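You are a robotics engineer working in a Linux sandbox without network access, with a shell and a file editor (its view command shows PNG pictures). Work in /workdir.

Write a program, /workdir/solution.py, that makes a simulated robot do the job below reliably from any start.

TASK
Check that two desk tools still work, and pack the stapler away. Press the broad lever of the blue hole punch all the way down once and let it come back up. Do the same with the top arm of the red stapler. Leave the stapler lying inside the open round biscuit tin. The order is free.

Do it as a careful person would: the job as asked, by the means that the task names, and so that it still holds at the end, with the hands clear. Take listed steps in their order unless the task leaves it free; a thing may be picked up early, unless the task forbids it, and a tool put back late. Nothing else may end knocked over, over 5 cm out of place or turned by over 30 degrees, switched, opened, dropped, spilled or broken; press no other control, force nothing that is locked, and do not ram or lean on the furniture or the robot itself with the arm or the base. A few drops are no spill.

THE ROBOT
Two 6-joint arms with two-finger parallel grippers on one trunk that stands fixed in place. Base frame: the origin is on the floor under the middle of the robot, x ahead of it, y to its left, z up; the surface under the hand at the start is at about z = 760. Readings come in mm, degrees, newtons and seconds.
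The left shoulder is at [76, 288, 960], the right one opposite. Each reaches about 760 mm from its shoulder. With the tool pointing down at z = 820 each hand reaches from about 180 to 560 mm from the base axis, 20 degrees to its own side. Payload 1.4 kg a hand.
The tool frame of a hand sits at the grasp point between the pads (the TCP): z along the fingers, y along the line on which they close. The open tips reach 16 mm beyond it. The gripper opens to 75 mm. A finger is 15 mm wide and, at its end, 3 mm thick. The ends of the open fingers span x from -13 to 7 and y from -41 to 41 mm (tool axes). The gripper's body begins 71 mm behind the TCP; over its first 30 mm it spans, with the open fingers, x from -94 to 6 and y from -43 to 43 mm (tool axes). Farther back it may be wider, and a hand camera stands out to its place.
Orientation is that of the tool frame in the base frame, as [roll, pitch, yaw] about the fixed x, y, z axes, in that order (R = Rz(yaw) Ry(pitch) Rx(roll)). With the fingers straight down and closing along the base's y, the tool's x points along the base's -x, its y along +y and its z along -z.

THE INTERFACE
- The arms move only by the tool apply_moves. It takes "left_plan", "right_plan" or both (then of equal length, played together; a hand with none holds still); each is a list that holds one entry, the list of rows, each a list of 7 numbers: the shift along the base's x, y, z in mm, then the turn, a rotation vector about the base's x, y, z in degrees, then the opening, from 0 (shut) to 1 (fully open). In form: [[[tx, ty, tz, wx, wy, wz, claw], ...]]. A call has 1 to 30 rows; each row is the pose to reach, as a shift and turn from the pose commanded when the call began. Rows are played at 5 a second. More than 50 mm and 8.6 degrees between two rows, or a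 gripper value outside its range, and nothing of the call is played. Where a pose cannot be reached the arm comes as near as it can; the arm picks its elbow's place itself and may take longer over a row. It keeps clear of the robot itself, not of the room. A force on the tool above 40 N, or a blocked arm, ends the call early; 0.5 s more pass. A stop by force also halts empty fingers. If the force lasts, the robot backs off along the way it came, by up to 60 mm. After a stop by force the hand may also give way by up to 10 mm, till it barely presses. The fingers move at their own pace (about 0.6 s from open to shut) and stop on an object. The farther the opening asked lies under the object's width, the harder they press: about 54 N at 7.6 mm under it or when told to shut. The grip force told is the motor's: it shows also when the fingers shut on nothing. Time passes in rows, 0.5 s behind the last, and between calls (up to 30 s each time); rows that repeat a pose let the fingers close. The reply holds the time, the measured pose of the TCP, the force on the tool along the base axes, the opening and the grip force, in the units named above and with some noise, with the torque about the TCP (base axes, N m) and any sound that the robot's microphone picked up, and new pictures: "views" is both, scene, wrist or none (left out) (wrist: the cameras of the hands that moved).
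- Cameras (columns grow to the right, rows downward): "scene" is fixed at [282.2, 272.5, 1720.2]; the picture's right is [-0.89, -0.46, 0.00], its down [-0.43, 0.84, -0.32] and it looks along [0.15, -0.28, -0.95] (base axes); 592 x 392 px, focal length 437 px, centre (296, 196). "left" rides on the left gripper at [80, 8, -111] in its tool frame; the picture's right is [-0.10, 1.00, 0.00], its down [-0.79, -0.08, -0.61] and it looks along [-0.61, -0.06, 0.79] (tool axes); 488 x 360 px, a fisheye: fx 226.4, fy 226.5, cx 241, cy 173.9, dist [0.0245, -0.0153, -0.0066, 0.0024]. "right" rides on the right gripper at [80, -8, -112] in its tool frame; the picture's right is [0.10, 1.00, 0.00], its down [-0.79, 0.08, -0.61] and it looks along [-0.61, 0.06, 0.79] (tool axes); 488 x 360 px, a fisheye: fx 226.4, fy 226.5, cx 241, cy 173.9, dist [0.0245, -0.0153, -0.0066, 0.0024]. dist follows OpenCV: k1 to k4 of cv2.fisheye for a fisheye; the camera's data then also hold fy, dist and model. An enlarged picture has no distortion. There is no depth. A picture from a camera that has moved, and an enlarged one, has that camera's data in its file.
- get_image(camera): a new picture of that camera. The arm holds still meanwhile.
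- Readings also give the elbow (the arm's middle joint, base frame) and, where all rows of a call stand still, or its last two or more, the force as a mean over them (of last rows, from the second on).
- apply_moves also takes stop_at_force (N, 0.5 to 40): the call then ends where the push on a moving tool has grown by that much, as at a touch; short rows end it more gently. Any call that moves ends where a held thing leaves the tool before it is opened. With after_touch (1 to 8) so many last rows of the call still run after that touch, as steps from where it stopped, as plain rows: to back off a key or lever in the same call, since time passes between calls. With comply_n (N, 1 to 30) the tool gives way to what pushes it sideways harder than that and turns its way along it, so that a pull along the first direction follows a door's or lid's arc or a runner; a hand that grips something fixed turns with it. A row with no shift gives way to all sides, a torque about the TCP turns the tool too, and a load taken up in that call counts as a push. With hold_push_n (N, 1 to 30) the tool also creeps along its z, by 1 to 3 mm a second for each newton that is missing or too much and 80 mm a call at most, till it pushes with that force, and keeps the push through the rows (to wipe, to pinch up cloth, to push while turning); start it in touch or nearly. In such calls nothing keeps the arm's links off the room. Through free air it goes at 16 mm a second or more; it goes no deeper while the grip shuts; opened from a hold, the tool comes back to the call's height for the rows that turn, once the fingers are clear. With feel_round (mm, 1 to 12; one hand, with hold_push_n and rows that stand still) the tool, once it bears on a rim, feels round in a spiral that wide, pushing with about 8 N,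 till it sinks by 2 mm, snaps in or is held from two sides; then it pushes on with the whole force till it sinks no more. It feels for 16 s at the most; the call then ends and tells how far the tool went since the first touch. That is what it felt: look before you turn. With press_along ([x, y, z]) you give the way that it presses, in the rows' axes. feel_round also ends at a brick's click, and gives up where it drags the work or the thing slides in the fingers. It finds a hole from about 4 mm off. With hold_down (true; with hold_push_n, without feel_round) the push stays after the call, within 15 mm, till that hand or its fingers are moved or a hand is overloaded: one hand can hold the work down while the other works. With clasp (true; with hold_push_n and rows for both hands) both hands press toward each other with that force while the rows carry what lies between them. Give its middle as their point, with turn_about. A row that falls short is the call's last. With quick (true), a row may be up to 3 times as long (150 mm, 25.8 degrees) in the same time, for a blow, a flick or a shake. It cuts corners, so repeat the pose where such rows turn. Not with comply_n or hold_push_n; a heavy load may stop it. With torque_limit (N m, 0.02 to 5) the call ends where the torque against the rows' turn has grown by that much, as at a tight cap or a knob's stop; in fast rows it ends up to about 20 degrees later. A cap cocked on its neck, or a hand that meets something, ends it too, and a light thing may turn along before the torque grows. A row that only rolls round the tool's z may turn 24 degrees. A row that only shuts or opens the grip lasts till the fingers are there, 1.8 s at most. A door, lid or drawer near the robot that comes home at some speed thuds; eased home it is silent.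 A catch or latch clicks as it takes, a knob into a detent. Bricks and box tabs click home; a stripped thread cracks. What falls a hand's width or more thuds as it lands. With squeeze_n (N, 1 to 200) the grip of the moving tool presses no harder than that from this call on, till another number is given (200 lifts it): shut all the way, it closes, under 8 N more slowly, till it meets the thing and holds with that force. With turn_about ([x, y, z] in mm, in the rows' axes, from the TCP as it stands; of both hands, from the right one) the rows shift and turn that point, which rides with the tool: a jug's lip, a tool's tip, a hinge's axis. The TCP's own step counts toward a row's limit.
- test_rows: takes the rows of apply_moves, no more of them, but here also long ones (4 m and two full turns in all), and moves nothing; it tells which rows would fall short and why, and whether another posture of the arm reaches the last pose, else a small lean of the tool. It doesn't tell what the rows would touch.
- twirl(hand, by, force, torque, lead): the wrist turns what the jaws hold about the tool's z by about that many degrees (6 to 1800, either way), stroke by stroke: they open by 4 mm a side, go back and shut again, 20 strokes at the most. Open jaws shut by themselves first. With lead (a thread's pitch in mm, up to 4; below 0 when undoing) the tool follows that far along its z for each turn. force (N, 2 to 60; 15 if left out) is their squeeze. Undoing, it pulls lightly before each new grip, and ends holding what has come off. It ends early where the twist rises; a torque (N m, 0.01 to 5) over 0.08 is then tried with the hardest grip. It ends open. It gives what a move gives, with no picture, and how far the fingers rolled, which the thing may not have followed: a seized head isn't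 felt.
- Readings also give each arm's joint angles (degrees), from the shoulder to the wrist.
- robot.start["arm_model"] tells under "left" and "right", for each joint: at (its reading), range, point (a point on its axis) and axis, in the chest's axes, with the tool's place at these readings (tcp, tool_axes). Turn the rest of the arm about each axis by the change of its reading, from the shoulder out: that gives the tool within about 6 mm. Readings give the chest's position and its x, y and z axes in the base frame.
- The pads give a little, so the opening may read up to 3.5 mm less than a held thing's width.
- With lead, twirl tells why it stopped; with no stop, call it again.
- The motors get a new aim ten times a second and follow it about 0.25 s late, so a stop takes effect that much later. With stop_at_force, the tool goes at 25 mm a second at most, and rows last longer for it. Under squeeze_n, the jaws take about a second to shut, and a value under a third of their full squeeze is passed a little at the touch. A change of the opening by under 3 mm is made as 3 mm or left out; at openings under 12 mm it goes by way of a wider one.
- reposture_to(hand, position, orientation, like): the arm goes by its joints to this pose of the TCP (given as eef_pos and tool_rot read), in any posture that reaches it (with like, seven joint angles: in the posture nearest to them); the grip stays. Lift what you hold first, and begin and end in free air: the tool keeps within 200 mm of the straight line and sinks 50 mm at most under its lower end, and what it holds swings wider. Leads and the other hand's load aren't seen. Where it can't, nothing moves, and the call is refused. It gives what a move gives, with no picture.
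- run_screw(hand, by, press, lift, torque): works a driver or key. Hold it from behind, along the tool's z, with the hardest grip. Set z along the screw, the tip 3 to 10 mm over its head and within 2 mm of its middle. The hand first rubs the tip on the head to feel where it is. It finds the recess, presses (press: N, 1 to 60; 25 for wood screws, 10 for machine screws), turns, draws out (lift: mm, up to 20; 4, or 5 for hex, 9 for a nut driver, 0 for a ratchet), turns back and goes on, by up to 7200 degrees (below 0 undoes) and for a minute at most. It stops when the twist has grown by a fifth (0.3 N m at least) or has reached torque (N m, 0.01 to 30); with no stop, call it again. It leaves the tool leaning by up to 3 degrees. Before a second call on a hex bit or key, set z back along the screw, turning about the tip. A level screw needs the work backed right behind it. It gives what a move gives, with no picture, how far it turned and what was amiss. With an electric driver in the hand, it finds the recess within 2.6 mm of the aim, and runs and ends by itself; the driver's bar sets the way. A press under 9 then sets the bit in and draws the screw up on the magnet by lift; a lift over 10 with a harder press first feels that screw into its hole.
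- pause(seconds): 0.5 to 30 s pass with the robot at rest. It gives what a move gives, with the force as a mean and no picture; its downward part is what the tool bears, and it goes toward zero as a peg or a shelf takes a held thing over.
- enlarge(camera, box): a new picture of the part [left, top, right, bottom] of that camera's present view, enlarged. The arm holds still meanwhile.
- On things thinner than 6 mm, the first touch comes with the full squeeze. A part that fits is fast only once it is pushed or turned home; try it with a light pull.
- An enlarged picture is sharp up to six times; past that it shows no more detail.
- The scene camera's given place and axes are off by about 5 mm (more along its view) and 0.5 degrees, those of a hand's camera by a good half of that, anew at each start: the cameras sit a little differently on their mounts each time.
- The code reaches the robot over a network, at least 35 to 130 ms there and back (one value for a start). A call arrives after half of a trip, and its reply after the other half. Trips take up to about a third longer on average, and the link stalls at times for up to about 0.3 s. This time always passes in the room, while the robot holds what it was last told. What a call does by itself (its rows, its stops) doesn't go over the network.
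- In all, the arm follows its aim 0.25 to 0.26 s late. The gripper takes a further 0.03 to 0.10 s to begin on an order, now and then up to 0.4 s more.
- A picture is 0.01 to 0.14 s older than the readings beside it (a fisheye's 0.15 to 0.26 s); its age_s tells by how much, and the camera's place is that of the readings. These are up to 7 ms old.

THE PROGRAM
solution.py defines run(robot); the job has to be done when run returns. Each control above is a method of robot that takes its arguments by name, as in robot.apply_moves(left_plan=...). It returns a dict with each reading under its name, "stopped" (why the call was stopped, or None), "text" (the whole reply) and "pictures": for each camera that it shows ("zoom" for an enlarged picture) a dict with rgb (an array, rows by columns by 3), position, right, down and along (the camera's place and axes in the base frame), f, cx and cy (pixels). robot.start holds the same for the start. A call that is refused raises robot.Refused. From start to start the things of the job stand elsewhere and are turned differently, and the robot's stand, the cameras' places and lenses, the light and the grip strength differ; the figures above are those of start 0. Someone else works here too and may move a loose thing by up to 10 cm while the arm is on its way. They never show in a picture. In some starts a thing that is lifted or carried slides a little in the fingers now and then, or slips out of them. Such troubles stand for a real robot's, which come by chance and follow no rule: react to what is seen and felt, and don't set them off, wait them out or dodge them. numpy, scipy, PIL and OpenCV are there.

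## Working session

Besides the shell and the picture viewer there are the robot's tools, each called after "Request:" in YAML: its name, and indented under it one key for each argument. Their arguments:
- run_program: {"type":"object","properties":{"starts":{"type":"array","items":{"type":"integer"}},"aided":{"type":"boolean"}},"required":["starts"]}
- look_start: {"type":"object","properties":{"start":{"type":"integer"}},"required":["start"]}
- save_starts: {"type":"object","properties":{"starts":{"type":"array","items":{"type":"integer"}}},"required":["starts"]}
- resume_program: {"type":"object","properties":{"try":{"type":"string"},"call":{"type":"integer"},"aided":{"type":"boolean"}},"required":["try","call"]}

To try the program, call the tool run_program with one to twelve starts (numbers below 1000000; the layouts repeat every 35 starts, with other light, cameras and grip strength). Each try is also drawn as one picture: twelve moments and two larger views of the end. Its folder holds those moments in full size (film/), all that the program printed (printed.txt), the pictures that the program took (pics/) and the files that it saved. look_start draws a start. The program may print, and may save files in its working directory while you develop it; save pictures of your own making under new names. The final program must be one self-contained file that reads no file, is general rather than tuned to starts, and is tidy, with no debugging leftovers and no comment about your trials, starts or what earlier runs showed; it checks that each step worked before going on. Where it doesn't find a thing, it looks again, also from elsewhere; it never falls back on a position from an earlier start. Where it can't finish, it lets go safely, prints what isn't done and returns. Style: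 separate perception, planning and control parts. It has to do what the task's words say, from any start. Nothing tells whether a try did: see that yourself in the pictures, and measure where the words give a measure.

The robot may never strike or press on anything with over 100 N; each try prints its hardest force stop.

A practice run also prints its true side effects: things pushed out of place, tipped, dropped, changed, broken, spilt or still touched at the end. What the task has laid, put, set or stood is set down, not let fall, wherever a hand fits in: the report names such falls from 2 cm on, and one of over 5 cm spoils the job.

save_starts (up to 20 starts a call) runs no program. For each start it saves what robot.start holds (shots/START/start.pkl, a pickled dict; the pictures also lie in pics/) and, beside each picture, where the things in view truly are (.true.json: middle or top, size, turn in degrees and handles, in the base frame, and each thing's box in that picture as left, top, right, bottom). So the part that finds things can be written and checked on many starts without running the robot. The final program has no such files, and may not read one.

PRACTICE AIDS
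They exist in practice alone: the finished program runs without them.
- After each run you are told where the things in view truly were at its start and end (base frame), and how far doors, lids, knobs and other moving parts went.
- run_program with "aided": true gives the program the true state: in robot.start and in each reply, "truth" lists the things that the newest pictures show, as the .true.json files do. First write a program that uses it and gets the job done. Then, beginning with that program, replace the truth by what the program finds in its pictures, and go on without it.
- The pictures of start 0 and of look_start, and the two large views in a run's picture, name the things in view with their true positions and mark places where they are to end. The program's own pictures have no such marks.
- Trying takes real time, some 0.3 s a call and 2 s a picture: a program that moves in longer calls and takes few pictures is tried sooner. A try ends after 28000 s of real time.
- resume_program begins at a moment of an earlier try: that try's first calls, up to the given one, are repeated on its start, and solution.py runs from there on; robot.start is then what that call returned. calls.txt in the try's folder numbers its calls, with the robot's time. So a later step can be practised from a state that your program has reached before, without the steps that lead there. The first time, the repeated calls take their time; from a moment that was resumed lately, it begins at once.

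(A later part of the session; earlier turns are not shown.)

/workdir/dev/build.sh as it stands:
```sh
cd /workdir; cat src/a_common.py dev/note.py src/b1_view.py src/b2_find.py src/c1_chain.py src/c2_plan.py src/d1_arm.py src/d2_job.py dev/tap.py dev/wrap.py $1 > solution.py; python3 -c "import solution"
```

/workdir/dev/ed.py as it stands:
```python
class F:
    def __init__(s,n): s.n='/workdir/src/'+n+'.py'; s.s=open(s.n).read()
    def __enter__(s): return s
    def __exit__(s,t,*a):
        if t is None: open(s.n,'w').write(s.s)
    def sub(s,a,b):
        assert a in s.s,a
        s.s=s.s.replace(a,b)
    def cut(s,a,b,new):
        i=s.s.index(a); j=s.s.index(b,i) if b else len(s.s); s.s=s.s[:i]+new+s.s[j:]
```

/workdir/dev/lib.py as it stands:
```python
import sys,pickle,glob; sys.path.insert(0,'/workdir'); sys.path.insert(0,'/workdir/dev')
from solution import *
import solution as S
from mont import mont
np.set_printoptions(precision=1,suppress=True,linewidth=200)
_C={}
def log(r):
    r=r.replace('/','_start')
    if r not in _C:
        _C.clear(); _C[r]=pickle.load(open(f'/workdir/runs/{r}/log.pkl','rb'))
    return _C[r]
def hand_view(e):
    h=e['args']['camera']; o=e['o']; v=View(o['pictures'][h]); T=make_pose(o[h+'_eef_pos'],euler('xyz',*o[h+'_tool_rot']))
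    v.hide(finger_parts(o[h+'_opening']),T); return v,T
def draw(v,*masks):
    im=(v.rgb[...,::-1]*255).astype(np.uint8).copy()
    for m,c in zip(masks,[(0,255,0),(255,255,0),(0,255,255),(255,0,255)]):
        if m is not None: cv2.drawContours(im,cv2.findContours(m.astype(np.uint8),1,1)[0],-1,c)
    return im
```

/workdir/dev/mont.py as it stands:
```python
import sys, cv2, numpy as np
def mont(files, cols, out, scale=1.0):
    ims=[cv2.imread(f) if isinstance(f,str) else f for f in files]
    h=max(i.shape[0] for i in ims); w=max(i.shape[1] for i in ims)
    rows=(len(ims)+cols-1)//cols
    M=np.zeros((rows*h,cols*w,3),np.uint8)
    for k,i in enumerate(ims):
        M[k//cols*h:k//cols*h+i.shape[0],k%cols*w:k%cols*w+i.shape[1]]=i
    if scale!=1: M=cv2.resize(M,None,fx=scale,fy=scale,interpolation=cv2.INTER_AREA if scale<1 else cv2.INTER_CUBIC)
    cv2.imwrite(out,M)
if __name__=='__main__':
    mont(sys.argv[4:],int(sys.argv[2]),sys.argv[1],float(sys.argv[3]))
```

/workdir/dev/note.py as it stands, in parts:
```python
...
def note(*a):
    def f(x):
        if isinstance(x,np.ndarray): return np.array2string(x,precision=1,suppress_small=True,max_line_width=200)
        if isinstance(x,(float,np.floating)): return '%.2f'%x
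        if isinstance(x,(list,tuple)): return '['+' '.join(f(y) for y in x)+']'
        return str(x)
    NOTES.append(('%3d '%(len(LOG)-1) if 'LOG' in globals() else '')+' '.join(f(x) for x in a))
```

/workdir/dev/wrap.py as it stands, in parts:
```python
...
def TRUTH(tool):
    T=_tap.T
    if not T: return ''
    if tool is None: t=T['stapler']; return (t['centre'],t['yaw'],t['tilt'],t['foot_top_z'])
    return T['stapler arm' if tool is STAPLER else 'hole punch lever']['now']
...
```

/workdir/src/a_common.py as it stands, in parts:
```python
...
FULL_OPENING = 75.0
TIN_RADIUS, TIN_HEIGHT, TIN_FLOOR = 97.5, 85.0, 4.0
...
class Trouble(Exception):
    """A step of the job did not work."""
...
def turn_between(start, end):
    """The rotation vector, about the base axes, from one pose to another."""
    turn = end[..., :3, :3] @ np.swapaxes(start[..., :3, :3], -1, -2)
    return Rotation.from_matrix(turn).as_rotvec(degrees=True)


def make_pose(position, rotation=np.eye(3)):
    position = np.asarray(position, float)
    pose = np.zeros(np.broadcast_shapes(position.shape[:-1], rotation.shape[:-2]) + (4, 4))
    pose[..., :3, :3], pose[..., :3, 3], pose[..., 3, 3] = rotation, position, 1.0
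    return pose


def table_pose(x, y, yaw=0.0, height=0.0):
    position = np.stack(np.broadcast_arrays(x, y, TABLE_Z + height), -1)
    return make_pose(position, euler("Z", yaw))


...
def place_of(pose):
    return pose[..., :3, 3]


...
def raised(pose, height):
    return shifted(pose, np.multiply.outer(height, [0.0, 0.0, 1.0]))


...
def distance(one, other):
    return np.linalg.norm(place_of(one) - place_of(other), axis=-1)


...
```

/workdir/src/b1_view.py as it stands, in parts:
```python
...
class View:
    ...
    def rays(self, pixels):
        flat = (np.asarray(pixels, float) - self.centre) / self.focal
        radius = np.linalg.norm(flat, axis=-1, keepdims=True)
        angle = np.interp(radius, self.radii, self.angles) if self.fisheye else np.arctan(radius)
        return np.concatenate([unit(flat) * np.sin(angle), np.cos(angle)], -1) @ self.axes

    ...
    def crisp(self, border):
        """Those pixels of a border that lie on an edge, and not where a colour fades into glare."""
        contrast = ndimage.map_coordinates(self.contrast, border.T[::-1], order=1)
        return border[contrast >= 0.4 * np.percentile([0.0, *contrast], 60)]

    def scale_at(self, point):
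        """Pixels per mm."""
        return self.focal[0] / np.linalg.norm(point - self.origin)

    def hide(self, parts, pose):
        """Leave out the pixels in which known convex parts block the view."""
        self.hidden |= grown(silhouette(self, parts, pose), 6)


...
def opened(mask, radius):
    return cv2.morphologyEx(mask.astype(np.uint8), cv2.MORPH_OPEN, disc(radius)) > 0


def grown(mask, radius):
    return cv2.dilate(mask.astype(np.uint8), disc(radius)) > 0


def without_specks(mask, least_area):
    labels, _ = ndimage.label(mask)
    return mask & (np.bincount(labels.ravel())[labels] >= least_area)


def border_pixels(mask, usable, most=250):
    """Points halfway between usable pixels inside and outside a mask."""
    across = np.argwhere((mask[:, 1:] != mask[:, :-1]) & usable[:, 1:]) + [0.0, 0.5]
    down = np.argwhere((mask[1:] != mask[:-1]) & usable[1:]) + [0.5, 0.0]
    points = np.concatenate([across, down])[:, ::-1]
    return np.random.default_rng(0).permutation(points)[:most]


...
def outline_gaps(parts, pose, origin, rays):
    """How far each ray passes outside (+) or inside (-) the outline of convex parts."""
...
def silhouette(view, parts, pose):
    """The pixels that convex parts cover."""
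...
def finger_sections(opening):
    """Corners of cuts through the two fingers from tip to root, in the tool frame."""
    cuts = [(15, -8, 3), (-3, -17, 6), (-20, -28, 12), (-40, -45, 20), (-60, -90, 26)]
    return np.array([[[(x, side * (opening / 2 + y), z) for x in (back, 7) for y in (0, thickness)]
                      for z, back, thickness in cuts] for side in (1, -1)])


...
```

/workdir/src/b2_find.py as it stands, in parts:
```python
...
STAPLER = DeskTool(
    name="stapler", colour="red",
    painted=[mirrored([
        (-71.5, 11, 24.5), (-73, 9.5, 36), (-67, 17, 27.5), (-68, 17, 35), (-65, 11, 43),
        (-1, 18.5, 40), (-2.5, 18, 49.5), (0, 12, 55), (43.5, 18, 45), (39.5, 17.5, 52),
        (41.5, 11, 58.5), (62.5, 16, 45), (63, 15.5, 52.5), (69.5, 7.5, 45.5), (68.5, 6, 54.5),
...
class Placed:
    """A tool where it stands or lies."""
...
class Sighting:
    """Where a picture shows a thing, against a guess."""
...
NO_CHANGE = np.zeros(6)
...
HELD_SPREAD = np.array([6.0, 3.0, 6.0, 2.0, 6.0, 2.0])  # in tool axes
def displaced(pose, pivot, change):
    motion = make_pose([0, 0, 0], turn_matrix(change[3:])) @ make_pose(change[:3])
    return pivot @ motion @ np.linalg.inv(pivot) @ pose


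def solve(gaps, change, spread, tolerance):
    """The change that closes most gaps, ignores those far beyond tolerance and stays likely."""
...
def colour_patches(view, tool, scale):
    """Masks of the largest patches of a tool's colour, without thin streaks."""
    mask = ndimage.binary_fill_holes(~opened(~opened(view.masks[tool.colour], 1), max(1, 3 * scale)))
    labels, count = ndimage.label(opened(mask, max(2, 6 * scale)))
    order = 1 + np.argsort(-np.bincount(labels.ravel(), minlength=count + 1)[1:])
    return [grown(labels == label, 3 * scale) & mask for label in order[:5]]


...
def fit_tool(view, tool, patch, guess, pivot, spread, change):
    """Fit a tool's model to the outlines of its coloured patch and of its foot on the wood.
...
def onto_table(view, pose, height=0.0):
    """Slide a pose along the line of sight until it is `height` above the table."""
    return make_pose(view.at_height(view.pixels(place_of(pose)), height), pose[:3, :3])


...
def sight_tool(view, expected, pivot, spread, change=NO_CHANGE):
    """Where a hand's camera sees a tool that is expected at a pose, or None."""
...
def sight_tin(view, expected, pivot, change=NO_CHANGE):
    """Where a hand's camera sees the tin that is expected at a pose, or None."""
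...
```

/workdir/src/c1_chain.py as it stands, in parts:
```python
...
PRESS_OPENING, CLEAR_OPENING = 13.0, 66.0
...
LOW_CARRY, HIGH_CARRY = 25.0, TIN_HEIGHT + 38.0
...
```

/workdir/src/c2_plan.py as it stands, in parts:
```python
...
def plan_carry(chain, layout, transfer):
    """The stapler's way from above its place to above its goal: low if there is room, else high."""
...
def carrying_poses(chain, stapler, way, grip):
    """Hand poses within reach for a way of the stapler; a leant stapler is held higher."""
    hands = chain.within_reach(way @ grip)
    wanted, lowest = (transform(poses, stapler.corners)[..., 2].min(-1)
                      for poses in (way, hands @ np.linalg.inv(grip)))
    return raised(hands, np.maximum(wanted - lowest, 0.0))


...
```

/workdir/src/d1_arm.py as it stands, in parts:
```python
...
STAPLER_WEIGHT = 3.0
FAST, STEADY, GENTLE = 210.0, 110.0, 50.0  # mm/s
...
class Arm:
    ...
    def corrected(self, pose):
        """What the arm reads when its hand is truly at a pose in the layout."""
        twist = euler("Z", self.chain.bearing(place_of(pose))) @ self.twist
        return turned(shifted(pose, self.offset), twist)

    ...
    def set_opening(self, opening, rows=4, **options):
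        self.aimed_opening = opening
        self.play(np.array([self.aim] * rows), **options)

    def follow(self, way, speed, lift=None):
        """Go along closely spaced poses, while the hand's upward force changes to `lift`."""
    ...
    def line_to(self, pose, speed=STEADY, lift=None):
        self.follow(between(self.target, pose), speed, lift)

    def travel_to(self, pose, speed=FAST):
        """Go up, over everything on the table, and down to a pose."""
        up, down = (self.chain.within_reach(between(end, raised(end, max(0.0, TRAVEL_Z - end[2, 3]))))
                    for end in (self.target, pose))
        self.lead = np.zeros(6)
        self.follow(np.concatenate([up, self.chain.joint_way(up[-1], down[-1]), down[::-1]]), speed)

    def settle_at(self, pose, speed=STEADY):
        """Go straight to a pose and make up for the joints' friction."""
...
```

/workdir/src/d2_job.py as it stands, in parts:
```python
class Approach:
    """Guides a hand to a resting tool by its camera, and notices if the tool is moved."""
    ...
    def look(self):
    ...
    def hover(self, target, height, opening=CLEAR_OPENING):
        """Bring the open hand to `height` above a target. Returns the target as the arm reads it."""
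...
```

```bash
cd /workdir/dev && for s in 009_start13 009_start6 010_start19 010_start37; do grep -E "held|released" ../runs/$s/notes.txt | tail -8 | cut -c1-90; echo; done
```

```text
101 released [[379.00 -9.00 776.00] 89.00 0 [760.00 792.00]]
122 held 0.00 34.70 [[379.00 -9.00 776.00] 89.00 0 [760.00 792.00]]
126 held 3.03 34.70 [[378.00 -8.00 798.00] 89.00 1 [781.00 815.00]]
129 held 4.20 34.70 [[380.00 -10.00 897.00] 89.00 1 [880.00 913.00]]
134 held 12.03 34.70 [[541.00 102.00 901.00] 158.00 5 [879.00 924.00]]
138 held 0.46 34.70 [[542.00 110.00 891.00] 160.00 3 [872.00 910.00]]
141 held 0.57 34.70 [[544.00 107.00 875.00] 160.00 3 [856.00 894.00]]
151 released [[537.00 110.00 780.00] 160.00 0 [764.00 796.00]]

 82 held 0.00 34.60 [[446.00 -270.00 776.00] -112.00 1 [760.00 793.00]]
 86 held 1.18 34.60 [[443.00 -269.00 798.00] -112.00 1 [781.00 815.00]]
 89 held 2.64 34.60 [[445.00 -269.00 895.00] -112.00 1 [879.00 912.00]]
 95 held 5.94 34.60 [[493.00 133.00 883.00] -139.00 7 [858.00 908.00]]
100 held 13.49 34.60 [[491.00 137.00 899.00] -139.00 11 [868.00 930.00]]
105 held 1.39 34.60 [[489.00 133.00 884.00] -140.00 10 [855.00 913.00]]
115 released [[484.00 126.00 780.00] -140.00 0 [764.00 796.00]]

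119 held 0.00 34.20 [[385.00 -123.00 776.00] -91.00 0 [760.00 792.00]]
123 held 0.56 34.20 [[386.00 -125.00 802.00] -91.00 0 [786.00 819.00]]
126 held 1.49 34.20 [[387.00 -126.00 906.00] -91.00 4 [885.00 927.00]]
131 held 8.85 34.20 [[453.00 230.00 913.00] -11.00 2 [895.00 932.00]]
135 held 4.36 34.20 [[464.00 250.00 892.00] -10.00 1 [874.00 909.00]]
139 held 4.21 34.20 [[463.00 256.00 871.00] -10.00 2 [853.00 889.00]]
142 held 3.69 34.20 [[463.00 255.00 829.00] -11.00 2 [811.00 846.00]]
151 released [[452.00 253.00 780.00] -10.00 0 [764.00 796.00]]

142 held 0.00 34.70 [[367.00 -190.00 776.00] 99.00 0 [760.00 792.00]]
146 held 1.51 34.70 [[366.00 -190.00 795.00] 99.00 0 [779.00 811.00]]
150 held 7.86 34.70 [[365.00 -192.00 899.00] 99.00 8 [872.00 925.00]]
156 held 9.36 34.70 [[393.00 215.00 907.00] 169.00 2 [891.00 924.00]]
159 held 1.20 34.70 [[402.00 227.00 889.00] 170.00 4 [868.00 910.00]]
163 held 2.59 34.70 [[403.00 228.00 870.00] 170.00 4 [849.00 892.00]]
166 held 6.88 34.70 [[402.00 228.00 825.00] 170.00 4 [803.00 846.00]]
173 released [[400.00 230.00 780.00] 170.00 0 [764.00 796.00]]
```

```bash
cd /workdir/dev && cat > t13.py <<'EOF'
from lib import *
# first picture's red outline drawn over the later ones
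ims=[]
for a in sys.argv[1:]:
    r,ii=a.split(':'); L=log(r); ref=None
    for i in map(int,ii.split(',')):
        v,T=hand_view(L[i]); p=colour_patches(v,STAPLER,1.5)[0]
        if ref is None: ref=p
        ims.append(draw(v,ref)[:260,130:370])
mont(ims,6,'/workdir/dev/m1.png',1.1)
EOF
python3 t13.py 009/13:122,129,134 009/6:82,95,100 010/19:119,131,135 010/37:142,150,156
```

```text
(no output)
```

View /workdir/dev/m1.png

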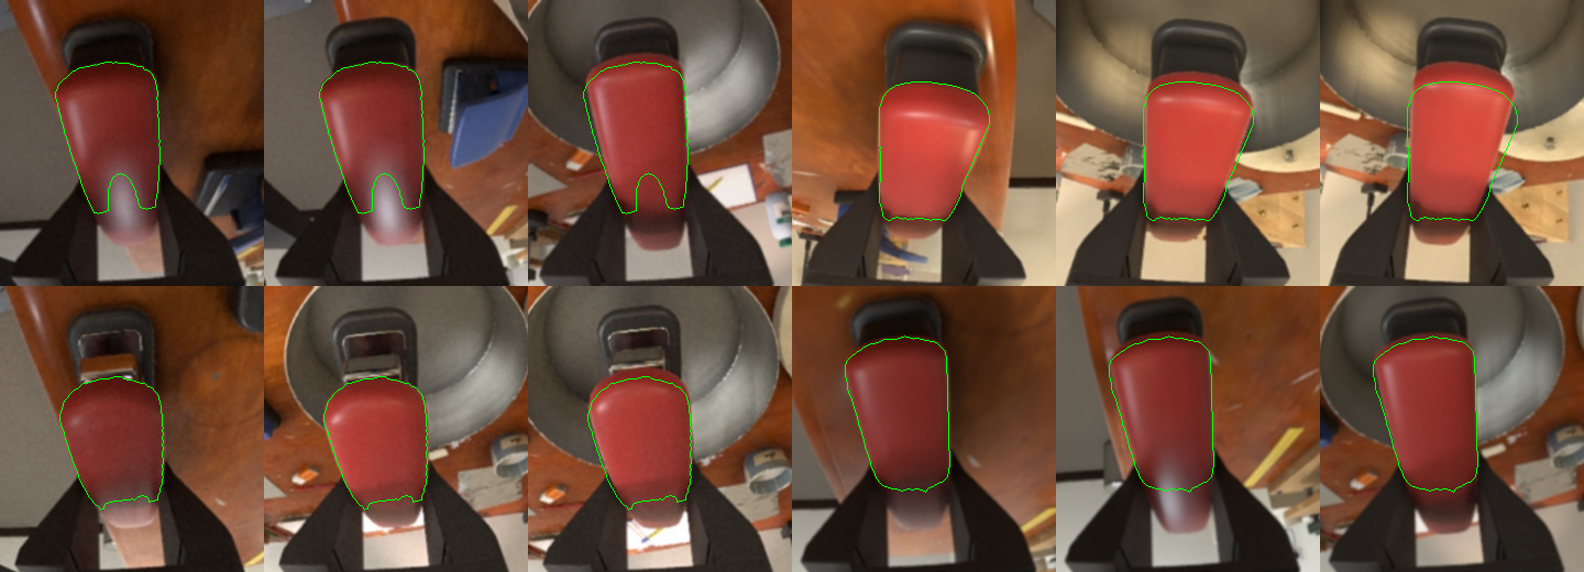

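```bash
cd /workdir/dev && cat > t12.py <<'EOF'
from lib import *
D=pickle.load(open(sys.argv[1],'rb'))
np.set_printoptions(precision=0)
for sp in ([8,3,8,2,2,2],):
    last=None; print(sp)
    for e in D:
        n,args=e['fits'][0]
        if n!='sight_tool' or not args[2][0]<10: continue
        v,T=hand_view(e); h=e['args']['camera']; v.masks['wood'][:]=False
        v.hide([finger_sections(e['o'][h+'_opening']).reshape(-1,3)],T)
        if last and last[0]==(e['run'],h) and e['i']-last[2]<14:
            s=sight_tool(v,Placed(STAPLER,T@last[1]),T,np.array(sp,float))
            print(' %s'%(s.change-last[3])[[0,1,2,4]].round().astype(int),end=''); last[2]=e['i']
        else:
            s=sight_tool(v,Placed(STAPLER,args[0][2]),T,np.array(sp,float))
            print('\n',e['run'][2:],h[0],s.change.round().astype(int),'%.2f |'%s.misfit,end='')
            last=[(e['run'],h),np.linalg.inv(T)@args[0][2],e['i'],s.change]
    print()
EOF
python3 t12.py set1.pkl
```

```text
[8, 3, 8, 2, 2, 2]

 9_start13 r [0 2 0 0 0 0] 0.27 | [0 0 0 0]
 9_start13 l [-1  0 -2  0 -1  0] 0.41 | [0 0 0 0] [0 0 1 0] [ 2  0  4 -1] [ 3  0  5 -1] [ 3  0  4 -1]
 9_start14 r [-1 -1  0  0 -1  0] 0.38 | [-1  0  0  0] [0 0 1 0] [0 1 0 0] [0 1 1 0] [0 1 0 0]
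 9_start15 r [ 1  0 -2 -1 -1  0] 0.37 | [0 0 0 0]
 9_start15 l [-3  2 -5  0  0  0] 0.39 | [0 0 0 0] [0 0 0 0] [ 1  1 -1  0] [ 0  1 -1  0] [ 0  0 -2 -1]
 9_start16 r [ 2  1 -2  0 -1  0] 0.49 | [0 0 0 0] [0 1 0 0] [0 1 0 1] [1 1 0 1] [1 0 0 1]
 9_start6 r [-1  1 -2  0  0  0] 0.34 | [0 0 1 0] [0 0 0 0] [ 1  0  4 -2] [ 3  1  8 -3] [ 3  1  8 -3]
 9_start7 r [-1  3 -1 -1 -1  1] 0.28 | [0 0 0 0]
 9_start7 l [-1  0 -2  0 -1  1] 0.40 | [0 0 0 0] [0 0 1 0] [-1  0  0  1] [-1  0  0  0] [-1 -1  0  0]
 0_start15 r [ 1  0 -3 -1 -1  1] 0.33 | [0 0 0 0]
 0_start15 l [ 1  1 -4  1 -1  0] 0.41 | [0 0 0 0] [ 0  0 -1  0] [ 0  1 -1  0] [ 0  1 -1  0] [ 0  1 -2 -1] [ 0  1 -2  0]
 0_start16 r [ 0  0 -2  0  0  0] 0.33 | [0 0 0 0]
 0_start16 l [-4 -5 -4  0 -1  2] 0.48 | [0 0 0 0] [0 0 0 0] [ 0 -1  0  0] [ 0  0 -1  0] [ 0  0 -1  0] [ 0  0 -2  0]
 0_start17 r [-1 -1 -1  0 -1  0] 0.39 | [ 5  0 20 -1]
 0_start17 l [ -5   2 -11   0  -1   1] 0.66 | [0 0 0 0]
 0_start17 l [-3  1 -5  2 -2 -2] 0.59 | [0 0 0 0] [0 0 1 0] [ 0 -1 -1  0]
 0_start17 l [ -4   2 -11   1  -1   0] 0.59 | [0 0 0 0]
 0_start17 l [-5  2 -9  1 -2  0] 0.67 | [0 0 1 0]
 0_start18 r [-5 -1 -3  0  0  0] 0.37 | [0 1 0 0] [0 1 0 0] [0 0 0 0] [0 0 0 1] [ 0  1 -1  0] [ 1  1 -1  1]
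 0_start19 r [-2  1 -4  0 -1  0] 0.26 | [0 0 0 0]
 0_start19 l [-1  1 -4  1 -1  0] 0.39 | [0 0 0 0] [0 0 0 0] [ 0  0 -1  0] [ 2 -1  2  0] [2 0 3 0] [ 2  0  1 -1]
 0_start35 r [-2  1 -4  0 -1  0] 0.23 | [0 0 1 0]
 0_start35 l [-2  1 -2  1 -2  0] 0.57 |
 0_start35 l [-1  2 -1  1 -2 -1] 0.58 |
 0_start35 l [-4  1  0  1 -2 -1] 0.58 |
 0_start35 l [-1  1  0  1 -2 -1] 0.62 |
 0_start35 l [-2  2  1  1 -2 -1] 0.53 |
 0_start37 r [ 0 -2 -3  0  1  0] 0.33 | [0 0 0 0]
 0_start37 l [ 3  0  0  0 -1  0] 0.42 | [0 0 0 0] [1 0 3 0] [ 1 -1  1 -2] [ 1  0  2 -1] [ 2  0  2 -1] [ 1 -1  1 -2]
 0_start39 r [-3 -2 -4  0 -1  1] 0.27 | [0 0 1 0]
 0_start39 r [ 1 -1 -1  0  0  0] 0.33 | [0 0 0 0]
 0_start39 l [ 1 -2 -3  0 -2  1] 0.42 | [0 0 1 0] [0 0 2 0] [0 1 1 0] [1 0 1 1] [1 1 1 1] [0 0 0 1]
```

```bash
cd /workdir && grep -h -i "stopped\|reach" runs/*/notes.txt runs/*/printed.txt runs/*/calls.txt 2>/dev/null | cut -c1-330 | sort | uniq -c | sort -rn | head; awk '$1>=139' runs/010_start19/notes.txt | grep -v locate | cut -c1-160
```

```text
      1 {'stopped': None, 'text': 'right hand would fall short: row 1, 2 (row 1: joint 4 at its end (1 is at the shoulder); short by 85.0 mm and 0.0 degrees; no clear posture reaches the last pose from here)', 'right hand would fall short': 'row 1, 2 (row 1: joint 4 at its end (1 is at the shoulder); short by 85.0 mm and 0.0 degrees; no
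      1 taken ['stopped', 'text', 'taken', 'truth', 'pictures']
      1 Setback: the left arm stopped: stopped in row 5 (left hand): the held thing left the tool; the commanded pose is now the measured one.
      1 <run_path>.Stopped: the right arm stopped: out of reach
      1 272 SETBACK the left arm stopped: stopped in row 5 (left hand): the held thing left the tool; the commanded pose is now the measured one
      1 272    [call 272 t=392.1] stopped in row 5 (left hand): the held thing left the tool; the commanded pose is now the measured one [stopped in row 5 (left hand): the held thing left the tool; the commanded pose is now the measured one]
      1  32    [call 32 t=47.3] None [right hand out of reach, approached as far as the arm can: row 11 (row 11: the arm would meet the other arm; short by 7.0 mm and 1.0 degrees)]
      1     raise Stopped(f"the {self.hand} arm stopped: {self.reply['stopped'] or 'out of reach'}")
139 sight stapler [ 0.4  0.4  0.9  0.3  0.9 -0.3] 0.31
139 held 4.21 34.20 [[463.00 256.00 871.00] -10.00 2 [853.00 889.00]]
139 sight tin [ 8.7  3.8  9.4  0.2 -3.4  0. ] 0.57
140   miss [ 0.4 -1.5 -1.1] [-0.   0.7  0.5  0.1 -0.   0.1]
142 sight stapler [-0.7  0.2 -2.7  0.  -1.4 -0.3] 0.28
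142 held 3.69 34.20 [[463.00 255.00 829.00] -11.00 2 [811.00 846.00]]
142 sight tin [ 7.5  2.1  9.   0.  -3.   0. ] 0.57
143   miss [-0.2 -0.1 -2. ] [-0.   0.7  0.5  0.1 -0.   0.1]
144   miss [-0.1 -0.1 -2. ] [-0.   0.7  0.5  0.1 -0.   0.1]
145   lower 16.02 7.82 -0.90 [[453.00 253.00 786.00] -11.00 2 [768.00 803.00]]
146   lower 7.82 3.22 2.10 [[452.00 253.00 782.00] -11.00 2 [764.00 800.00]]
147   lower 3.22 2.72 5.20 [[452.00 253.00 782.00] -11.00 2 [764.00 799.00]]
148   lower 2.72 2.32 7.20 [[452.00 253.00 781.00] -11.00 2 [764.00 799.00]]
151 released [[452.00 253.00 780.00] -10.00 0 [764.00 796.00]]
156 survey [[ 488.8   -5.4 -179.9] [449.3 248.8 169.8] [459.9 244.4   0. ]] True
```

```bash
cd /workdir/dev && python3 - <<'EOF'
from ed import F
with F('b2_find') as f:
    f.sub('''    """A tool where it stands or lies."""

    tool: DeskTool
    pose: np.ndarray
''','''    """A tool where it stands, lies or is held."""

    tool: DeskTool
    pose: np.ndarray
    on_table: bool = True
''')
    f.sub("HELD_SPREAD = np.array([6.0, 3.0, 6.0, 2.0, 6.0, 2.0])","HELD_SPREAD = np.array([8.0, 3.0, 10.0, 1.0, 2.0, 1.5])")
    f.cut("def fit_tool(","def onto_table(",'''def fit_tool(view, patch, guess, pivot, spread, change):
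    """Fit a tool's model to the outlines of its coloured patch and of its foot on the wood.

    The misfit is the mean distance left between the outlines.
    """
    tool = guess.tool
    outlines = [(tool.painted, view.rays(view.crisp(border_pixels(patch, ~view.hidden))))]

    def gaps(values):
        pose = displaced(guess.pose, pivot, values)
        return np.concatenate([outline_gaps(parts, pose, view.origin, rays) for parts, rays in outlines])

    for tolerance in (2.5,) if change.any() else (12.0, 2.5):
        change = solve(gaps, change, spread, tolerance)
    if guess.on_table:
        pose = displaced(guess.pose, pivot, change)
        scale = view.scale_at(place_of(pose))
        around = grown(silhouette(view, [tool.foot], pose), 7 * scale) & ~grown(patch, 2 + scale)
        wood = without_specks(opened(view.masks["wood"], 1), (25 * scale)**2)
        outlines.append(([tool.foot], view.rays(border_pixels(wood, around & ~view.hidden, most=120))))
    change = solve(gaps, change, spread, 1.0)
    misfit = np.minimum(np.abs([4.0, *gaps(change)]), 4.0).mean() + 0.004 * ((change / spread)**2).sum()
    return Sighting(change, displaced(guess.pose, pivot, change), misfit)


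''')
    f.sub("guess = table_pose(x, y, yaw) @ make_pose(-middle * [1, 1, 0])\n        seen = fit_tool(view, tool, patch, guess,","guess = Placed(tool, table_pose(x, y, yaw) @ make_pose(-middle * [1, 1, 0]))\n        seen = fit_tool(view, patch, guess,")
    f.sub("fit_tool(view, expected.tool, patch, expected.pose, pivot","fit_tool(view, patch, expected, pivot")
with F('d1_arm') as f:
    f.sub("        self.aim_is_known = True\n        self.lift","        self.lift")
    f.sub("self.aim_is_known, self.lift, self.lead = False, 0.0, np.zeros(6)","self.lift, self.lead = 0.0, np.zeros(6)")
    f.cut("        if not self.aim_is_known:",None,"\n\n")
with F('d2_job') as f:
    f.cut("class Carry:","class Job:",'''class Carry:
    """Takes the stapler, carries it and sets it down, watching how it sits in the fingers."""

    def __init__(self, arm, layout, transfer):
        self.arm, self.layout, self.transfer = arm, layout, transfer
        self.stapler = layout.stapler.tool
        self.grip = transfer.grip

    def run(self, leeway):
        self.take(leeway)
        origin = self.arm.pose @ np.linalg.inv(self.grip)
        try:
            self.bring()
            if self.transfer.into_tin:
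                self.enter_tin()
            self.set_down(self.hand_at(self.transfer.goal))
        except Trouble as trouble:
            note("TROUBLE in carry", trouble, self.arm.opening, TRUTH(None))
            if self.holding():
                self.put_back(origin @ self.grip)
            raise

    def holding(self):
        return 20.0 < self.arm.opening < 60.0 and self.arm.aimed_opening == 0.0

    def take(self, leeway):
        arm, upright = self.arm, self.stapler.upright
        approach = Approach(arm, self.layout.stapler, leeway)
        target = approach.hover(self.layout.stapler.pose @ self.grip, 55.0,
                                CLEAR_OPENING if upright else FULL_OPENING)
        arm.settle_at(target, GENTLE)
        approach.look()
        # A hard grip on a stapler that lies on its side would work its lever.
        arm.set_opening(44.0 if upright else 60.0, rows=2)
        arm.set_opening(0.0, rows=5, squeeze_n=200 if upright else 18)
        note("closed", arm.opening, place_of(arm.pose) - place_of(target), turn_between(target, arm.pose))
        self.check_grip()
        arm.lift, arm.lead = STAPLER_WEIGHT, np.zeros(6)

    def check_grip(self):
        """See how the stapler sits in the fingers now. Returns the view past it."""
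        view, hand = self.arm.view(), self.arm.pose
        if not self.holding():
            raise Trouble("the stapler is not in the fingers")
        view.hide([finger_sections(self.arm.opening).reshape(-1, 3)], hand)
        planned = Placed(self.stapler, hand @ np.linalg.inv(self.transfer.grip), on_table=False)
        seen = sight_tool(view, planned, hand, HELD_SPREAD)
        if seen is None:
            raise Trouble("the stapler does not sit well in the fingers")
        self.grip = np.linalg.inv(seen.pose) @ hand
        note("held", place_of(self.grip) - place_of(self.transfer.grip), self.arm.opening, TRUTH(None))
        view.hide([self.stapler.corners], seen.pose)
        return view

    def hand_at(self, poses):
        return self.arm.corrected(carrying_poses(self.arm.chain, self.stapler, poses, self.grip))

    def lift_to(self, pose, speed):
        """Lift the stapler over its old place, and make sure that enough of it is in the fingers."""
        self.arm.settle_at(self.hand_at(pose), speed)
        self.check_grip()
        if self.grip[2, 3] > self.transfer.grip[2, 3] + 10.0:
            raise Trouble("the stapler has slid down in the fingers")

    def bring(self):
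        way = plan_carry(self.arm.chain, self.layout, self.transfer)
        lifted = raised(self.layout.stapler.pose, LOW_CARRY)
        self.lift_to(lifted, GENTLE)
        if distance(lifted, way[0]) > 1.0:
            self.lift_to(way[0], STEADY)
        self.arm.follow(self.hand_at(way), STEADY)
        self.arm.settle_at(self.hand_at(way[-1]))

    def enter_tin(self):
        """Centre the stapler over the tin, and lower it past the rim while the tin stays put."""
        arm, change = self.arm, NO_CHANGE
        for height in (HIGH_CARRY - 10.0, TIN_HEIGHT + 12.0, 45.0):
            seen = sight_tin(self.check_grip(), self.layout.tin, arm.pivot, change)
            if seen is None or (change.any() and np.linalg.norm((seen.change - change)[:2]) > 15.0):
                raise Trouble("the tin is not where it was")
            change = seen.change
            arm.offset = change[:3]
            arm.settle_at(self.hand_at(raised(self.transfer.goal, height)), GENTLE)
        self.check_grip()

    def set_down(self, rest):
        """Lower the stapler until the surface bears it, then release it and rise."""
        arm = self.arm
        arm.settle_at(raised(rest, 14.0), GENTLE)
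        stalls = 0
        while stalls < 2:
            height = arm.pose[2, 3] - rest[2, 3]
            if height < -35.0:
                raise Trouble("nothing bears the stapler")
            arm.line_to(raised(rest, height - 8.0), GENTLE, lift=STAPLER_WEIGHT - 4.0 * stalls)
            stalls = stalls + 1 if arm.pose[2, 3] - rest[2, 3] > height - 3.0 else 0
            note("  lower", height, arm.pose[2, 3] - rest[2, 3], arm.upward_force, TRUTH(None))
        arm.line_to(raised(rest, height), GENTLE, lift=0.0)
        width = arm.opening
        arm.set_opening(width + 9.0, rows=3)
        arm.set_opening(min(width + 24.0, FULL_OPENING), rows=2)
        note("released", TRUTH(None))
        arm.line_to(raised(rest, 70.0), 70.0)

    def put_back(self, rest):
        if np.linalg.norm((place_of(rest) - place_of(self.arm.pose))[:2]) > 25.0:
            self.arm.travel_to(raised(rest, 2 * LOW_CARRY), STEADY)
        self.set_down(rest)


''')
    f.sub("ATTEMPTS = 5","ATTEMPTS = 7")
    f.sub("leeway=36.0 + 10.0 * failures","leeway=36.0 + 7.0 * failures")
EOF
sh build.sh; tail -15 ../src/d1_arm.py
```

```text
    def withdraw(self):
        """Rise until the hand hangs free, whatever the last command was."""
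        for _ in range(6):
            if self.pose[2, 3] < TRAVEL_Z - 40.0:
                with suppress(Trouble, self.robot.Refused):
                    self.line_to(raised(self.target, 50.0))

    def park(self):
        """Fold the arm to its own side, out of the scene camera's view of the work."""
        rest = self.chain.pose([np.sign(self.chain.base[1]) * 40.0, 0.0, 92.0, 70.0, 0.0, 0.0])
        if distance(self.target, rest) > 30.0:
            self.travel_to(rest)
```

Request:
run_program:
  starts: [17,35,15,16,19,36,38,40]
  aided: true

```text
start 17: the program ran to its end; ended at 267 s after 196 calls; force stops 0; side effects: none; picture: runs/011_start17/film.png
truly, at the start (base frame, mm): hole punch lever middle [480.0, -50.0, 818.0], turned to -0.0 degrees (shut 0.0, open 16.0); stapler arm middle [588.0, -207.0, 801.0], turned to -0.0 degrees (shut 0.0, open 9.0); stapler middle [588.0, -206.0, 776.0], turned -102.0 degrees; biscuit tin middle [496.0, 189.0, 802.0], turned 80.0 degrees; lid middle [470.0, 430.0, 777.0], turned -90.0 degrees; hole punch middle [490.0, -50.0, 779.0], turned -90.0 degrees; glue pot middle [705.0, 335.0, 783.0], turned -90.0 degrees; grey board middle [695.0, -205.0, 761.0], turned -4.0 degrees; bone folder middle [704.0, 152.0, 763.0], turned -78.0 degrees; sponge middle [715.0, 480.0, 775.0]; eraser middle [680.0, -40.0, 766.0], turned -65.0 degrees; ruler middle [680.0, -610.0, 761.0], turned -88.0 degrees; iron weight middle [828.0, -338.0, 799.0], turned -90.0 degrees; foil sheet middle [824.0, 315.0, 761.0], its own corners [[776.0, 390.0, 761.0], [773.0, 241.0, 760.0], [873.0, 239.0, 760.0], [875.0, 389.0, 761.0]], 100% lying open
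truly, at the end (base frame, mm): hole punch lever middle [480.0, -50.0, 818.0], turned to -0.0 degrees (shut 0.0, open 16.0); stapler arm middle [493.0, 190.0, 805.0], turned to -0.0 degrees (shut 0.0, open 9.0); stapler middle [491.0, 190.0, 780.0], turned -10.0 degrees; biscuit tin middle [496.0, 189.0, 802.0], turned 80.0 degrees; lid middle [470.0, 430.0, 777.0], turned -90.0 degrees
truly, parts that move: hole punch lever turns from 0 (shut) to 16 (open) degrees: -0 at the start, -0 to 16 on the way, -0 at the end; stapler arm turns from 0 (shut) to 9 (open) degrees: -0 at the start, -0 to 9 on the way, -0 at the end; fifth signature turns from 0 (shut) to 175 (open) degrees: -0 at the start, -0 to -0 on the way, -0 at the end; third signature turns from 0 (shut) to 175 (open) degrees: -0 at the start, -0 to -0 on the way, -0 at the end; fourth signature turns from 0 (shut) to 175 (open) degrees: -0 at the start, -0 to -0 on the way, -0 at the end; second signature turns from 0 (shut) to 175 (open) degrees: -0 at the start, -0 to -0 on the way, -0 at the end
Setback: the left arm stopped: stopped in row 5 (left hand): the held thing left the tool; the commanded pose is now the measured one.
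Done.

start 35: the program ran to its end; ended at 208 s after 157 calls; force stops 0; side effects: none; picture: runs/011_start35/film.png
truly, at the start (base frame, mm): hole punch lever middle [530.0, 0.0, 818.0], turned to -0.0 degrees (shut 0.0, open 16.0); stapler arm middle [505.0, -152.0, 801.0], turned to -0.0 degrees (shut 0.0, open 9.0); stapler middle [506.0, -151.0, 776.0], turned -153.0 degrees; biscuit tin middle [499.0, 232.0, 802.0], turned 10.0 degrees; lid middle [520.0, 480.0, 777.0], turned -90.0 degrees; hole punch middle [540.0, 0.0, 779.0], turned -90.0 degrees; glue pot middle [755.0, 385.0, 783.0], turned -90.0 degrees; bone folder middle [754.0, 202.0, 763.0], turned -78.0 degrees; grey board middle [745.0, -155.0, 761.0], turned -4.0 degrees; ruler middle [730.0, -560.0, 761.0], turned -88.0 degrees; sponge middle [765.0, 530.0, 775.0]
truly, at the end (base frame, mm): hole punch lever middle [530.0, 0.0, 818.0], turned to -0.0 degrees (shut 0.0, open 16.0); stapler arm middle [503.0, 233.0, 805.0], turned to -0.0 degrees (shut 0.0, open 9.0); stapler middle [502.0, 233.0, 780.0], turned -11.0 degrees; biscuit tin middle [499.0, 232.0, 802.0], turned 10.0 degrees; lid middle [520.0, 480.0, 777.0], turned -90.0 degrees
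truly, parts that move: hole punch lever turns from 0 (shut) to 16 (open) degrees: -0 at the start, -0 to 16 on the way, -0 at the end; stapler arm turns from 0 (shut) to 9 (open) degrees: -0 at the start, -0 to 9 on the way, -0 at the end
Done.

start 15: the program ran to its end; ended at 215 s after 161 calls; force stops 0; side effects: none; picture: runs/011_start15/film.png
truly, at the start (base frame, mm): hole punch lever middle [530.0, -50.0, 818.0], turned to -0.0 degrees (shut 0.0, open 16.0); stapler arm middle [541.0, -200.0, 801.0], turned to -0.0 degrees (shut 0.0, open 9.0); stapler middle [540.0, -201.0, 776.0], turned 32.0 degrees; biscuit tin middle [521.0, 162.0, 802.0], turned -167.0 degrees; lid middle [520.0, 430.0, 777.0], turned -90.0 degrees; hole punch middle [540.0, -50.0, 779.0], turned -90.0 degrees; glue pot middle [755.0, 335.0, 783.0], turned -90.0 degrees; grey board middle [745.0, -205.0, 761.0], turned -4.0 degrees; bone folder middle [754.0, 152.0, 763.0], turned -78.0 degrees; sponge middle [765.0, 480.0, 775.0]; eraser middle [730.0, -40.0, 766.0], turned -65.0 degrees
truly, at the end (base frame, mm): hole punch lever middle [530.0, -50.0, 818.0], turned to -0.0 degrees (shut 0.0, open 16.0); stapler arm middle [517.0, 165.0, 805.0], turned to -0.0 degrees (shut 0.0, open 9.0); stapler middle [519.0, 165.0, 780.0], turned 169.0 degrees; biscuit tin middle [521.0, 162.0, 802.0], turned -167.0 degrees; lid middle [520.0, 430.0, 777.0], turned -90.0 degrees
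truly, parts that move: hole punch lever turns from 0 (shut) to 16 (open) degrees: -0 at the start, -0 to 16 on the way, -0 at the end; stapler arm turns from 0 (shut) to 9 (open) degrees: -0 at the start, -0 to 9 on the way, -0 at the end
Done.

start 16: the program ran to its end; ended at 234 s after 178 calls; force stops 0; side effects: none; picture: runs/011_start16/film.png
truly, at the start (base frame, mm): hole punch lever middle [480.0, -50.0, 818.0], turned to -0.0 degrees (shut 0.0, open 16.0); stapler arm middle [494.0, -245.0, 801.0], turned to -0.0 degrees (shut 0.0, open 9.0); stapler middle [494.0, -244.0, 776.0], turned -74.0 degrees; biscuit tin middle [454.0, 203.0, 802.0], turned -82.0 degrees; lid middle [470.0, 430.0, 777.0], turned -90.0 degrees; hole punch middle [490.0, -50.0, 779.0], turned -90.0 degrees; glue pot middle [705.0, 335.0, 783.0], turned -90.0 degrees; grey board middle [695.0, -205.0, 761.0], turned -4.0 degrees; bone folder middle [704.0, 152.0, 763.0], turned -78.0 degrees; sponge middle [715.0, 480.0, 775.0]; eraser middle [680.0, -40.0, 766.0], turned -65.0 degrees; ruler middle [680.0, -610.0, 761.0], turned -88.0 degrees; iron weight middle [828.0, -338.0, 799.0], turned -90.0 degrees; foil sheet middle [824.0, 315.0, 761.0], its own corners [[776.0, 390.0, 761.0], [773.0, 241.0, 760.0], [873.0, 239.0, 760.0], [875.0, 389.0, 761.0]], 100% lying open
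truly, at the end (base frame, mm): hole punch lever middle [480.0, -50.0, 818.0], turned to -0.0 degrees (shut 0.0, open 16.0); stapler arm middle [461.0, 205.0, 805.0], turned to -0.0 degrees (shut 0.0, open 9.0); stapler middle [460.0, 205.0, 780.0], turned -11.0 degrees; biscuit tin middle [455.0, 203.0, 802.0], turned -82.0 degrees; lid middle [470.0, 430.0, 777.0], turned -90.0 degrees
truly, parts that move: hole punch lever turns from 0 (shut) to 16 (open) degrees: -0 at the start, -0 to 16 on the way, -0 at the end; stapler arm turns from 0 (shut) to 9 (open) degrees: -0 at the start, -0 to 9 on the way, -0 at the end
Setback: the stapler is not where it was.
Done.

start 19: the program ran to its end; ended at 176 s after 131 calls; force stops 0; side effects: none; picture: runs/011_start19/film.png
truly, at the start (base frame, mm): hole punch lever middle [480.0, 0.0, 818.0], turned to -0.0 degrees (shut 0.0, open 16.0); stapler arm middle [415.0, -195.0, 801.0], turned to -0.0 degrees (shut 0.0, open 9.0); stapler middle [415.0, -194.0, 776.0], turned -87.0 degrees; biscuit tin middle [464.0, 249.0, 802.0], turned -9.0 degrees; lid middle [470.0, 480.0, 777.0], turned -90.0 degrees; hole punch middle [490.0, 0.0, 779.0], turned -90.0 degrees; glue pot middle [705.0, 385.0, 783.0], turned -90.0 degrees; bone folder middle [704.0, 202.0, 763.0], turned -78.0 degrees; grey board middle [695.0, -155.0, 761.0], turned -4.0 degrees; ruler middle [680.0, -560.0, 761.0], turned -88.0 degrees; sponge middle [715.0, 530.0, 775.0]; eraser middle [680.0, 10.0, 766.0], turned -65.0 degrees; iron weight middle [828.0, -288.0, 799.0], turned -90.0 degrees; pencil middle [735.0, 25.0, 764.0], turned -96.0 degrees; foil sheet middle [824.0, 365.0, 761.0], its own corners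 [[776.0, 440.0, 761.0], [773.0, 291.0, 760.0], [873.0, 289.0, 760.0], [875.0, 439.0, 761.0]], 100% lying open
truly, at the end (base frame, mm): hole punch lever middle [480.0, 0.0, 818.0], turned to -0.0 degrees (shut 0.0, open 16.0); stapler arm middle [467.0, 248.0, 805.0], turned to -0.0 degrees (shut 0.0, open 9.0); stapler middle [466.0, 248.0, 780.0], turned -11.0 degrees; biscuit tin middle [464.0, 249.0, 802.0], turned -9.0 degrees; lid middle [470.0, 480.0, 777.0], turned -90.0 degrees; ruler middle [680.0, -560.0, 761.0], turned -88.0 degrees
truly, parts that move: hole punch lever turns from 0 (shut) to 16 (open) degrees: -0 at the start, -0 to 16 on the way, -0 at the end; stapler arm turns from 0 (shut) to 9 (open) degrees: -0 at the start, -0 to 9 on the way, -0 at the end
Setback: the stapler is not where it was.
Done.

start 36: the program ran to its end; ended at 141 s after 114 calls; force stops 0; side effects: none; picture: runs/011_start36/film.png
truly, at the start (base frame, mm): hole punch lever middle [430.0, -50.0, 818.0], turned to -0.0 degrees (shut 0.0, open 16.0); stapler arm middle [375.0, -278.0, 801.0], turned to -0.0 degrees (shut 0.0, open 9.0); stapler middle [376.0, -279.0, 776.0], turned 121.0 degrees; biscuit tin middle [396.0, 162.0, 802.0], turned 50.0 degrees; lid middle [420.0, 430.0, 777.0], turned -90.0 degrees; hole punch middle [440.0, -50.0, 779.0], turned -90.0 degrees; glue pot middle [655.0, 335.0, 783.0], turned -90.0 degrees; grey board middle [645.0, -205.0, 761.0], turned -4.0 degrees; bone folder middle [654.0, 152.0, 763.0], turned -78.0 degrees; sponge middle [665.0, 480.0, 775.0]; eraser middle [630.0, -40.0, 766.0], turned -65.0 degrees; iron weight middle [778.0, -338.0, 799.0], turned -90.0 degrees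; foil sheet middle [774.0, 315.0, 761.0], its own corners [[726.0, 390.0, 761.0], [723.0, 241.0, 760.0], [823.0, 239.0, 760.0], [825.0, 389.0, 761.0]], 100% lying open; ruler middle [630.0, -610.0, 761.0], turned -88.0 degrees; pencil middle [685.0, -25.0, 764.0], turned -96.0 degrees; cotton rag middle [646.0, 624.0, 770.0], its own corners [[684.0, 668.0, 761.0], [737.0, 605.0, 761.0], [581.0, 543.0, 761.0], [607.0, 651.0, 765.0]], 64% lying open
truly, at the end (base frame, mm): hole punch lever middle [430.0, -50.0, 818.0], turned to -0.0 degrees (shut 0.0, open 16.0); stapler arm middle [392.0, 162.0, 805.0], turned to -0.0 degrees (shut 0.0, open 9.0); stapler middle [393.0, 163.0, 780.0], turned -130.0 degrees; biscuit tin middle [396.0, 162.0, 802.0], turned 49.0 degrees; lid middle [420.0, 430.0, 777.0], turned -90.0 degrees; ruler middle [630.0, -610.0, 761.0], turned -88.0 degrees; cotton rag middle [646.0, 624.0, 770.0], its own corners [[684.0, 668.0, 761.0], [737.0, 605.0, 761.0], [581.0, 543.0, 761.0], [607.0, 651.0, 765.0]], 64% lying open; glue pot middle [655.0, 335.0, 783.0], turned -90.0 degrees
truly, parts that move: hole punch lever turns from 0 (shut) to 16 (open) degrees: -0 at the start, -0 to 16 on the way, -0 at the end; stapler arm turns from 0 (shut) to 9 (open) degrees: -0 at the start, -0 to 9 on the way, -0 at the end
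Done.

start 38: the program ran to its end; ended at 142 s after 115 calls; force stops 0; side effects: none; picture: runs/011_start38/film.png
truly, at the start (base frame, mm): hole punch lever middle [480.0, -50.0, 818.0], turned to -0.0 degrees (shut 0.0, open 16.0); stapler arm middle [408.0, -239.0, 801.0], turned to -0.0 degrees (shut 0.0, open 9.0); stapler middle [407.0, -238.0, 776.0], turned -63.0 degrees; biscuit tin middle [448.0, 159.0, 802.0], turned -124.0 degrees; lid middle [470.0, 430.0, 777.0], turned -90.0 degrees; hole punch middle [490.0, -50.0, 779.0], turned -90.0 degrees; glue pot middle [705.0, 335.0, 783.0], turned -90.0 degrees; grey board middle [695.0, -205.0, 761.0], turned -4.0 degrees; bone folder middle [704.0, 152.0, 763.0], turned -78.0 degrees; sponge middle [715.0, 480.0, 775.0]; eraser middle [680.0, -40.0, 766.0], turned -65.0 degrees; ruler middle [680.0, -610.0, 761.0], turned -88.0 degrees; foil sheet middle [824.0, 315.0, 761.0], its own corners [[776.0, 390.0, 761.0], [773.0, 241.0, 760.0], [873.0, 239.0, 760.0], [875.0, 389.0, 761.0]], 100% lying open; iron weight middle [828.0, -338.0, 799.0], turned -90.0 degrees
truly, at the end (base frame, mm): hole punch lever middle [480.0, -50.0, 818.0], turned to -0.0 degrees (shut 0.0, open 16.0); stapler arm middle [446.0, 162.0, 805.0], turned to -0.0 degrees (shut 0.0, open 9.0); stapler middle [446.0, 161.0, 780.0], turned 50.0 degrees; biscuit tin middle [448.0, 159.0, 802.0], turned -124.0 degrees; lid middle [470.0, 430.0, 777.0], turned -90.0 degrees
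truly, parts that move: hole punch lever turns from 0 (shut) to 16 (open) degrees: -0 at the start, -0 to 16 on the way, -0 at the end; stapler arm turns from 0 (shut) to 9 (open) degrees: -0 at the start, -0 to 9 on the way, -0 at the end
Done.

start 40: the program ran to its end; ended at 155 s after 115 calls; force stops 0; side effects: none; picture: runs/011_start40/film.png
truly, at the start (base frame, mm): hole punch lever middle [480.0, -50.0, 818.0], turned to -0.0 degrees (shut 0.0, open 16.0); stapler arm middle [528.0, -253.0, 801.0], turned to -0.0 degrees (shut 0.0, open 9.0); stapler middle [527.0, -252.0, 776.0], turned -30.0 degrees; biscuit tin middle [472.0, 172.0, 802.0], turned 81.0 degrees; lid middle [470.0, 430.0, 777.0], turned -90.0 degrees; hole punch middle [490.0, -50.0, 779.0], turned -90.0 degrees; glue pot middle [705.0, 335.0, 783.0], turned -90.0 degrees; grey board middle [695.0, -205.0, 761.0], turned -4.0 degrees; bone folder middle [704.0, 152.0, 763.0], turned -78.0 degrees; sponge middle [715.0, 480.0, 775.0]; eraser middle [680.0, -40.0, 766.0], turned -65.0 degrees; ruler middle [680.0, -610.0, 761.0], turned -88.0 degrees; iron weight middle [828.0, -338.0, 799.0], turned -90.0 degrees; foil sheet middle [824.0, 315.0, 761.0], its own corners [[776.0, 390.0, 761.0], [773.0, 241.0, 760.0], [873.0, 239.0, 760.0], [875.0, 389.0, 761.0]], 100% lying open
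truly, at the end (base frame, mm): hole punch lever middle [480.0, -50.0, 818.0], turned to -0.0 degrees (shut 0.0, open 16.0); stapler arm middle [474.0, 173.0, 805.0], turned to -0.0 degrees (shut 0.0, open 9.0); stapler middle [474.0, 172.0, 780.0], turned 51.0 degrees; biscuit tin middle [472.0, 172.0, 802.0], turned 81.0 degrees; lid middle [470.0, 430.0, 777.0], turned -90.0 degrees
truly, parts that move: hole punch lever turns from 0 (shut) to 16 (open) degrees: -0 at the start, -0 to 16 on the way, -0 at the end; stapler arm turns from 0 (shut) to 9 (open) degrees: -0 at the start, -0 to 9 on the way, -0 at the end
Done.
```

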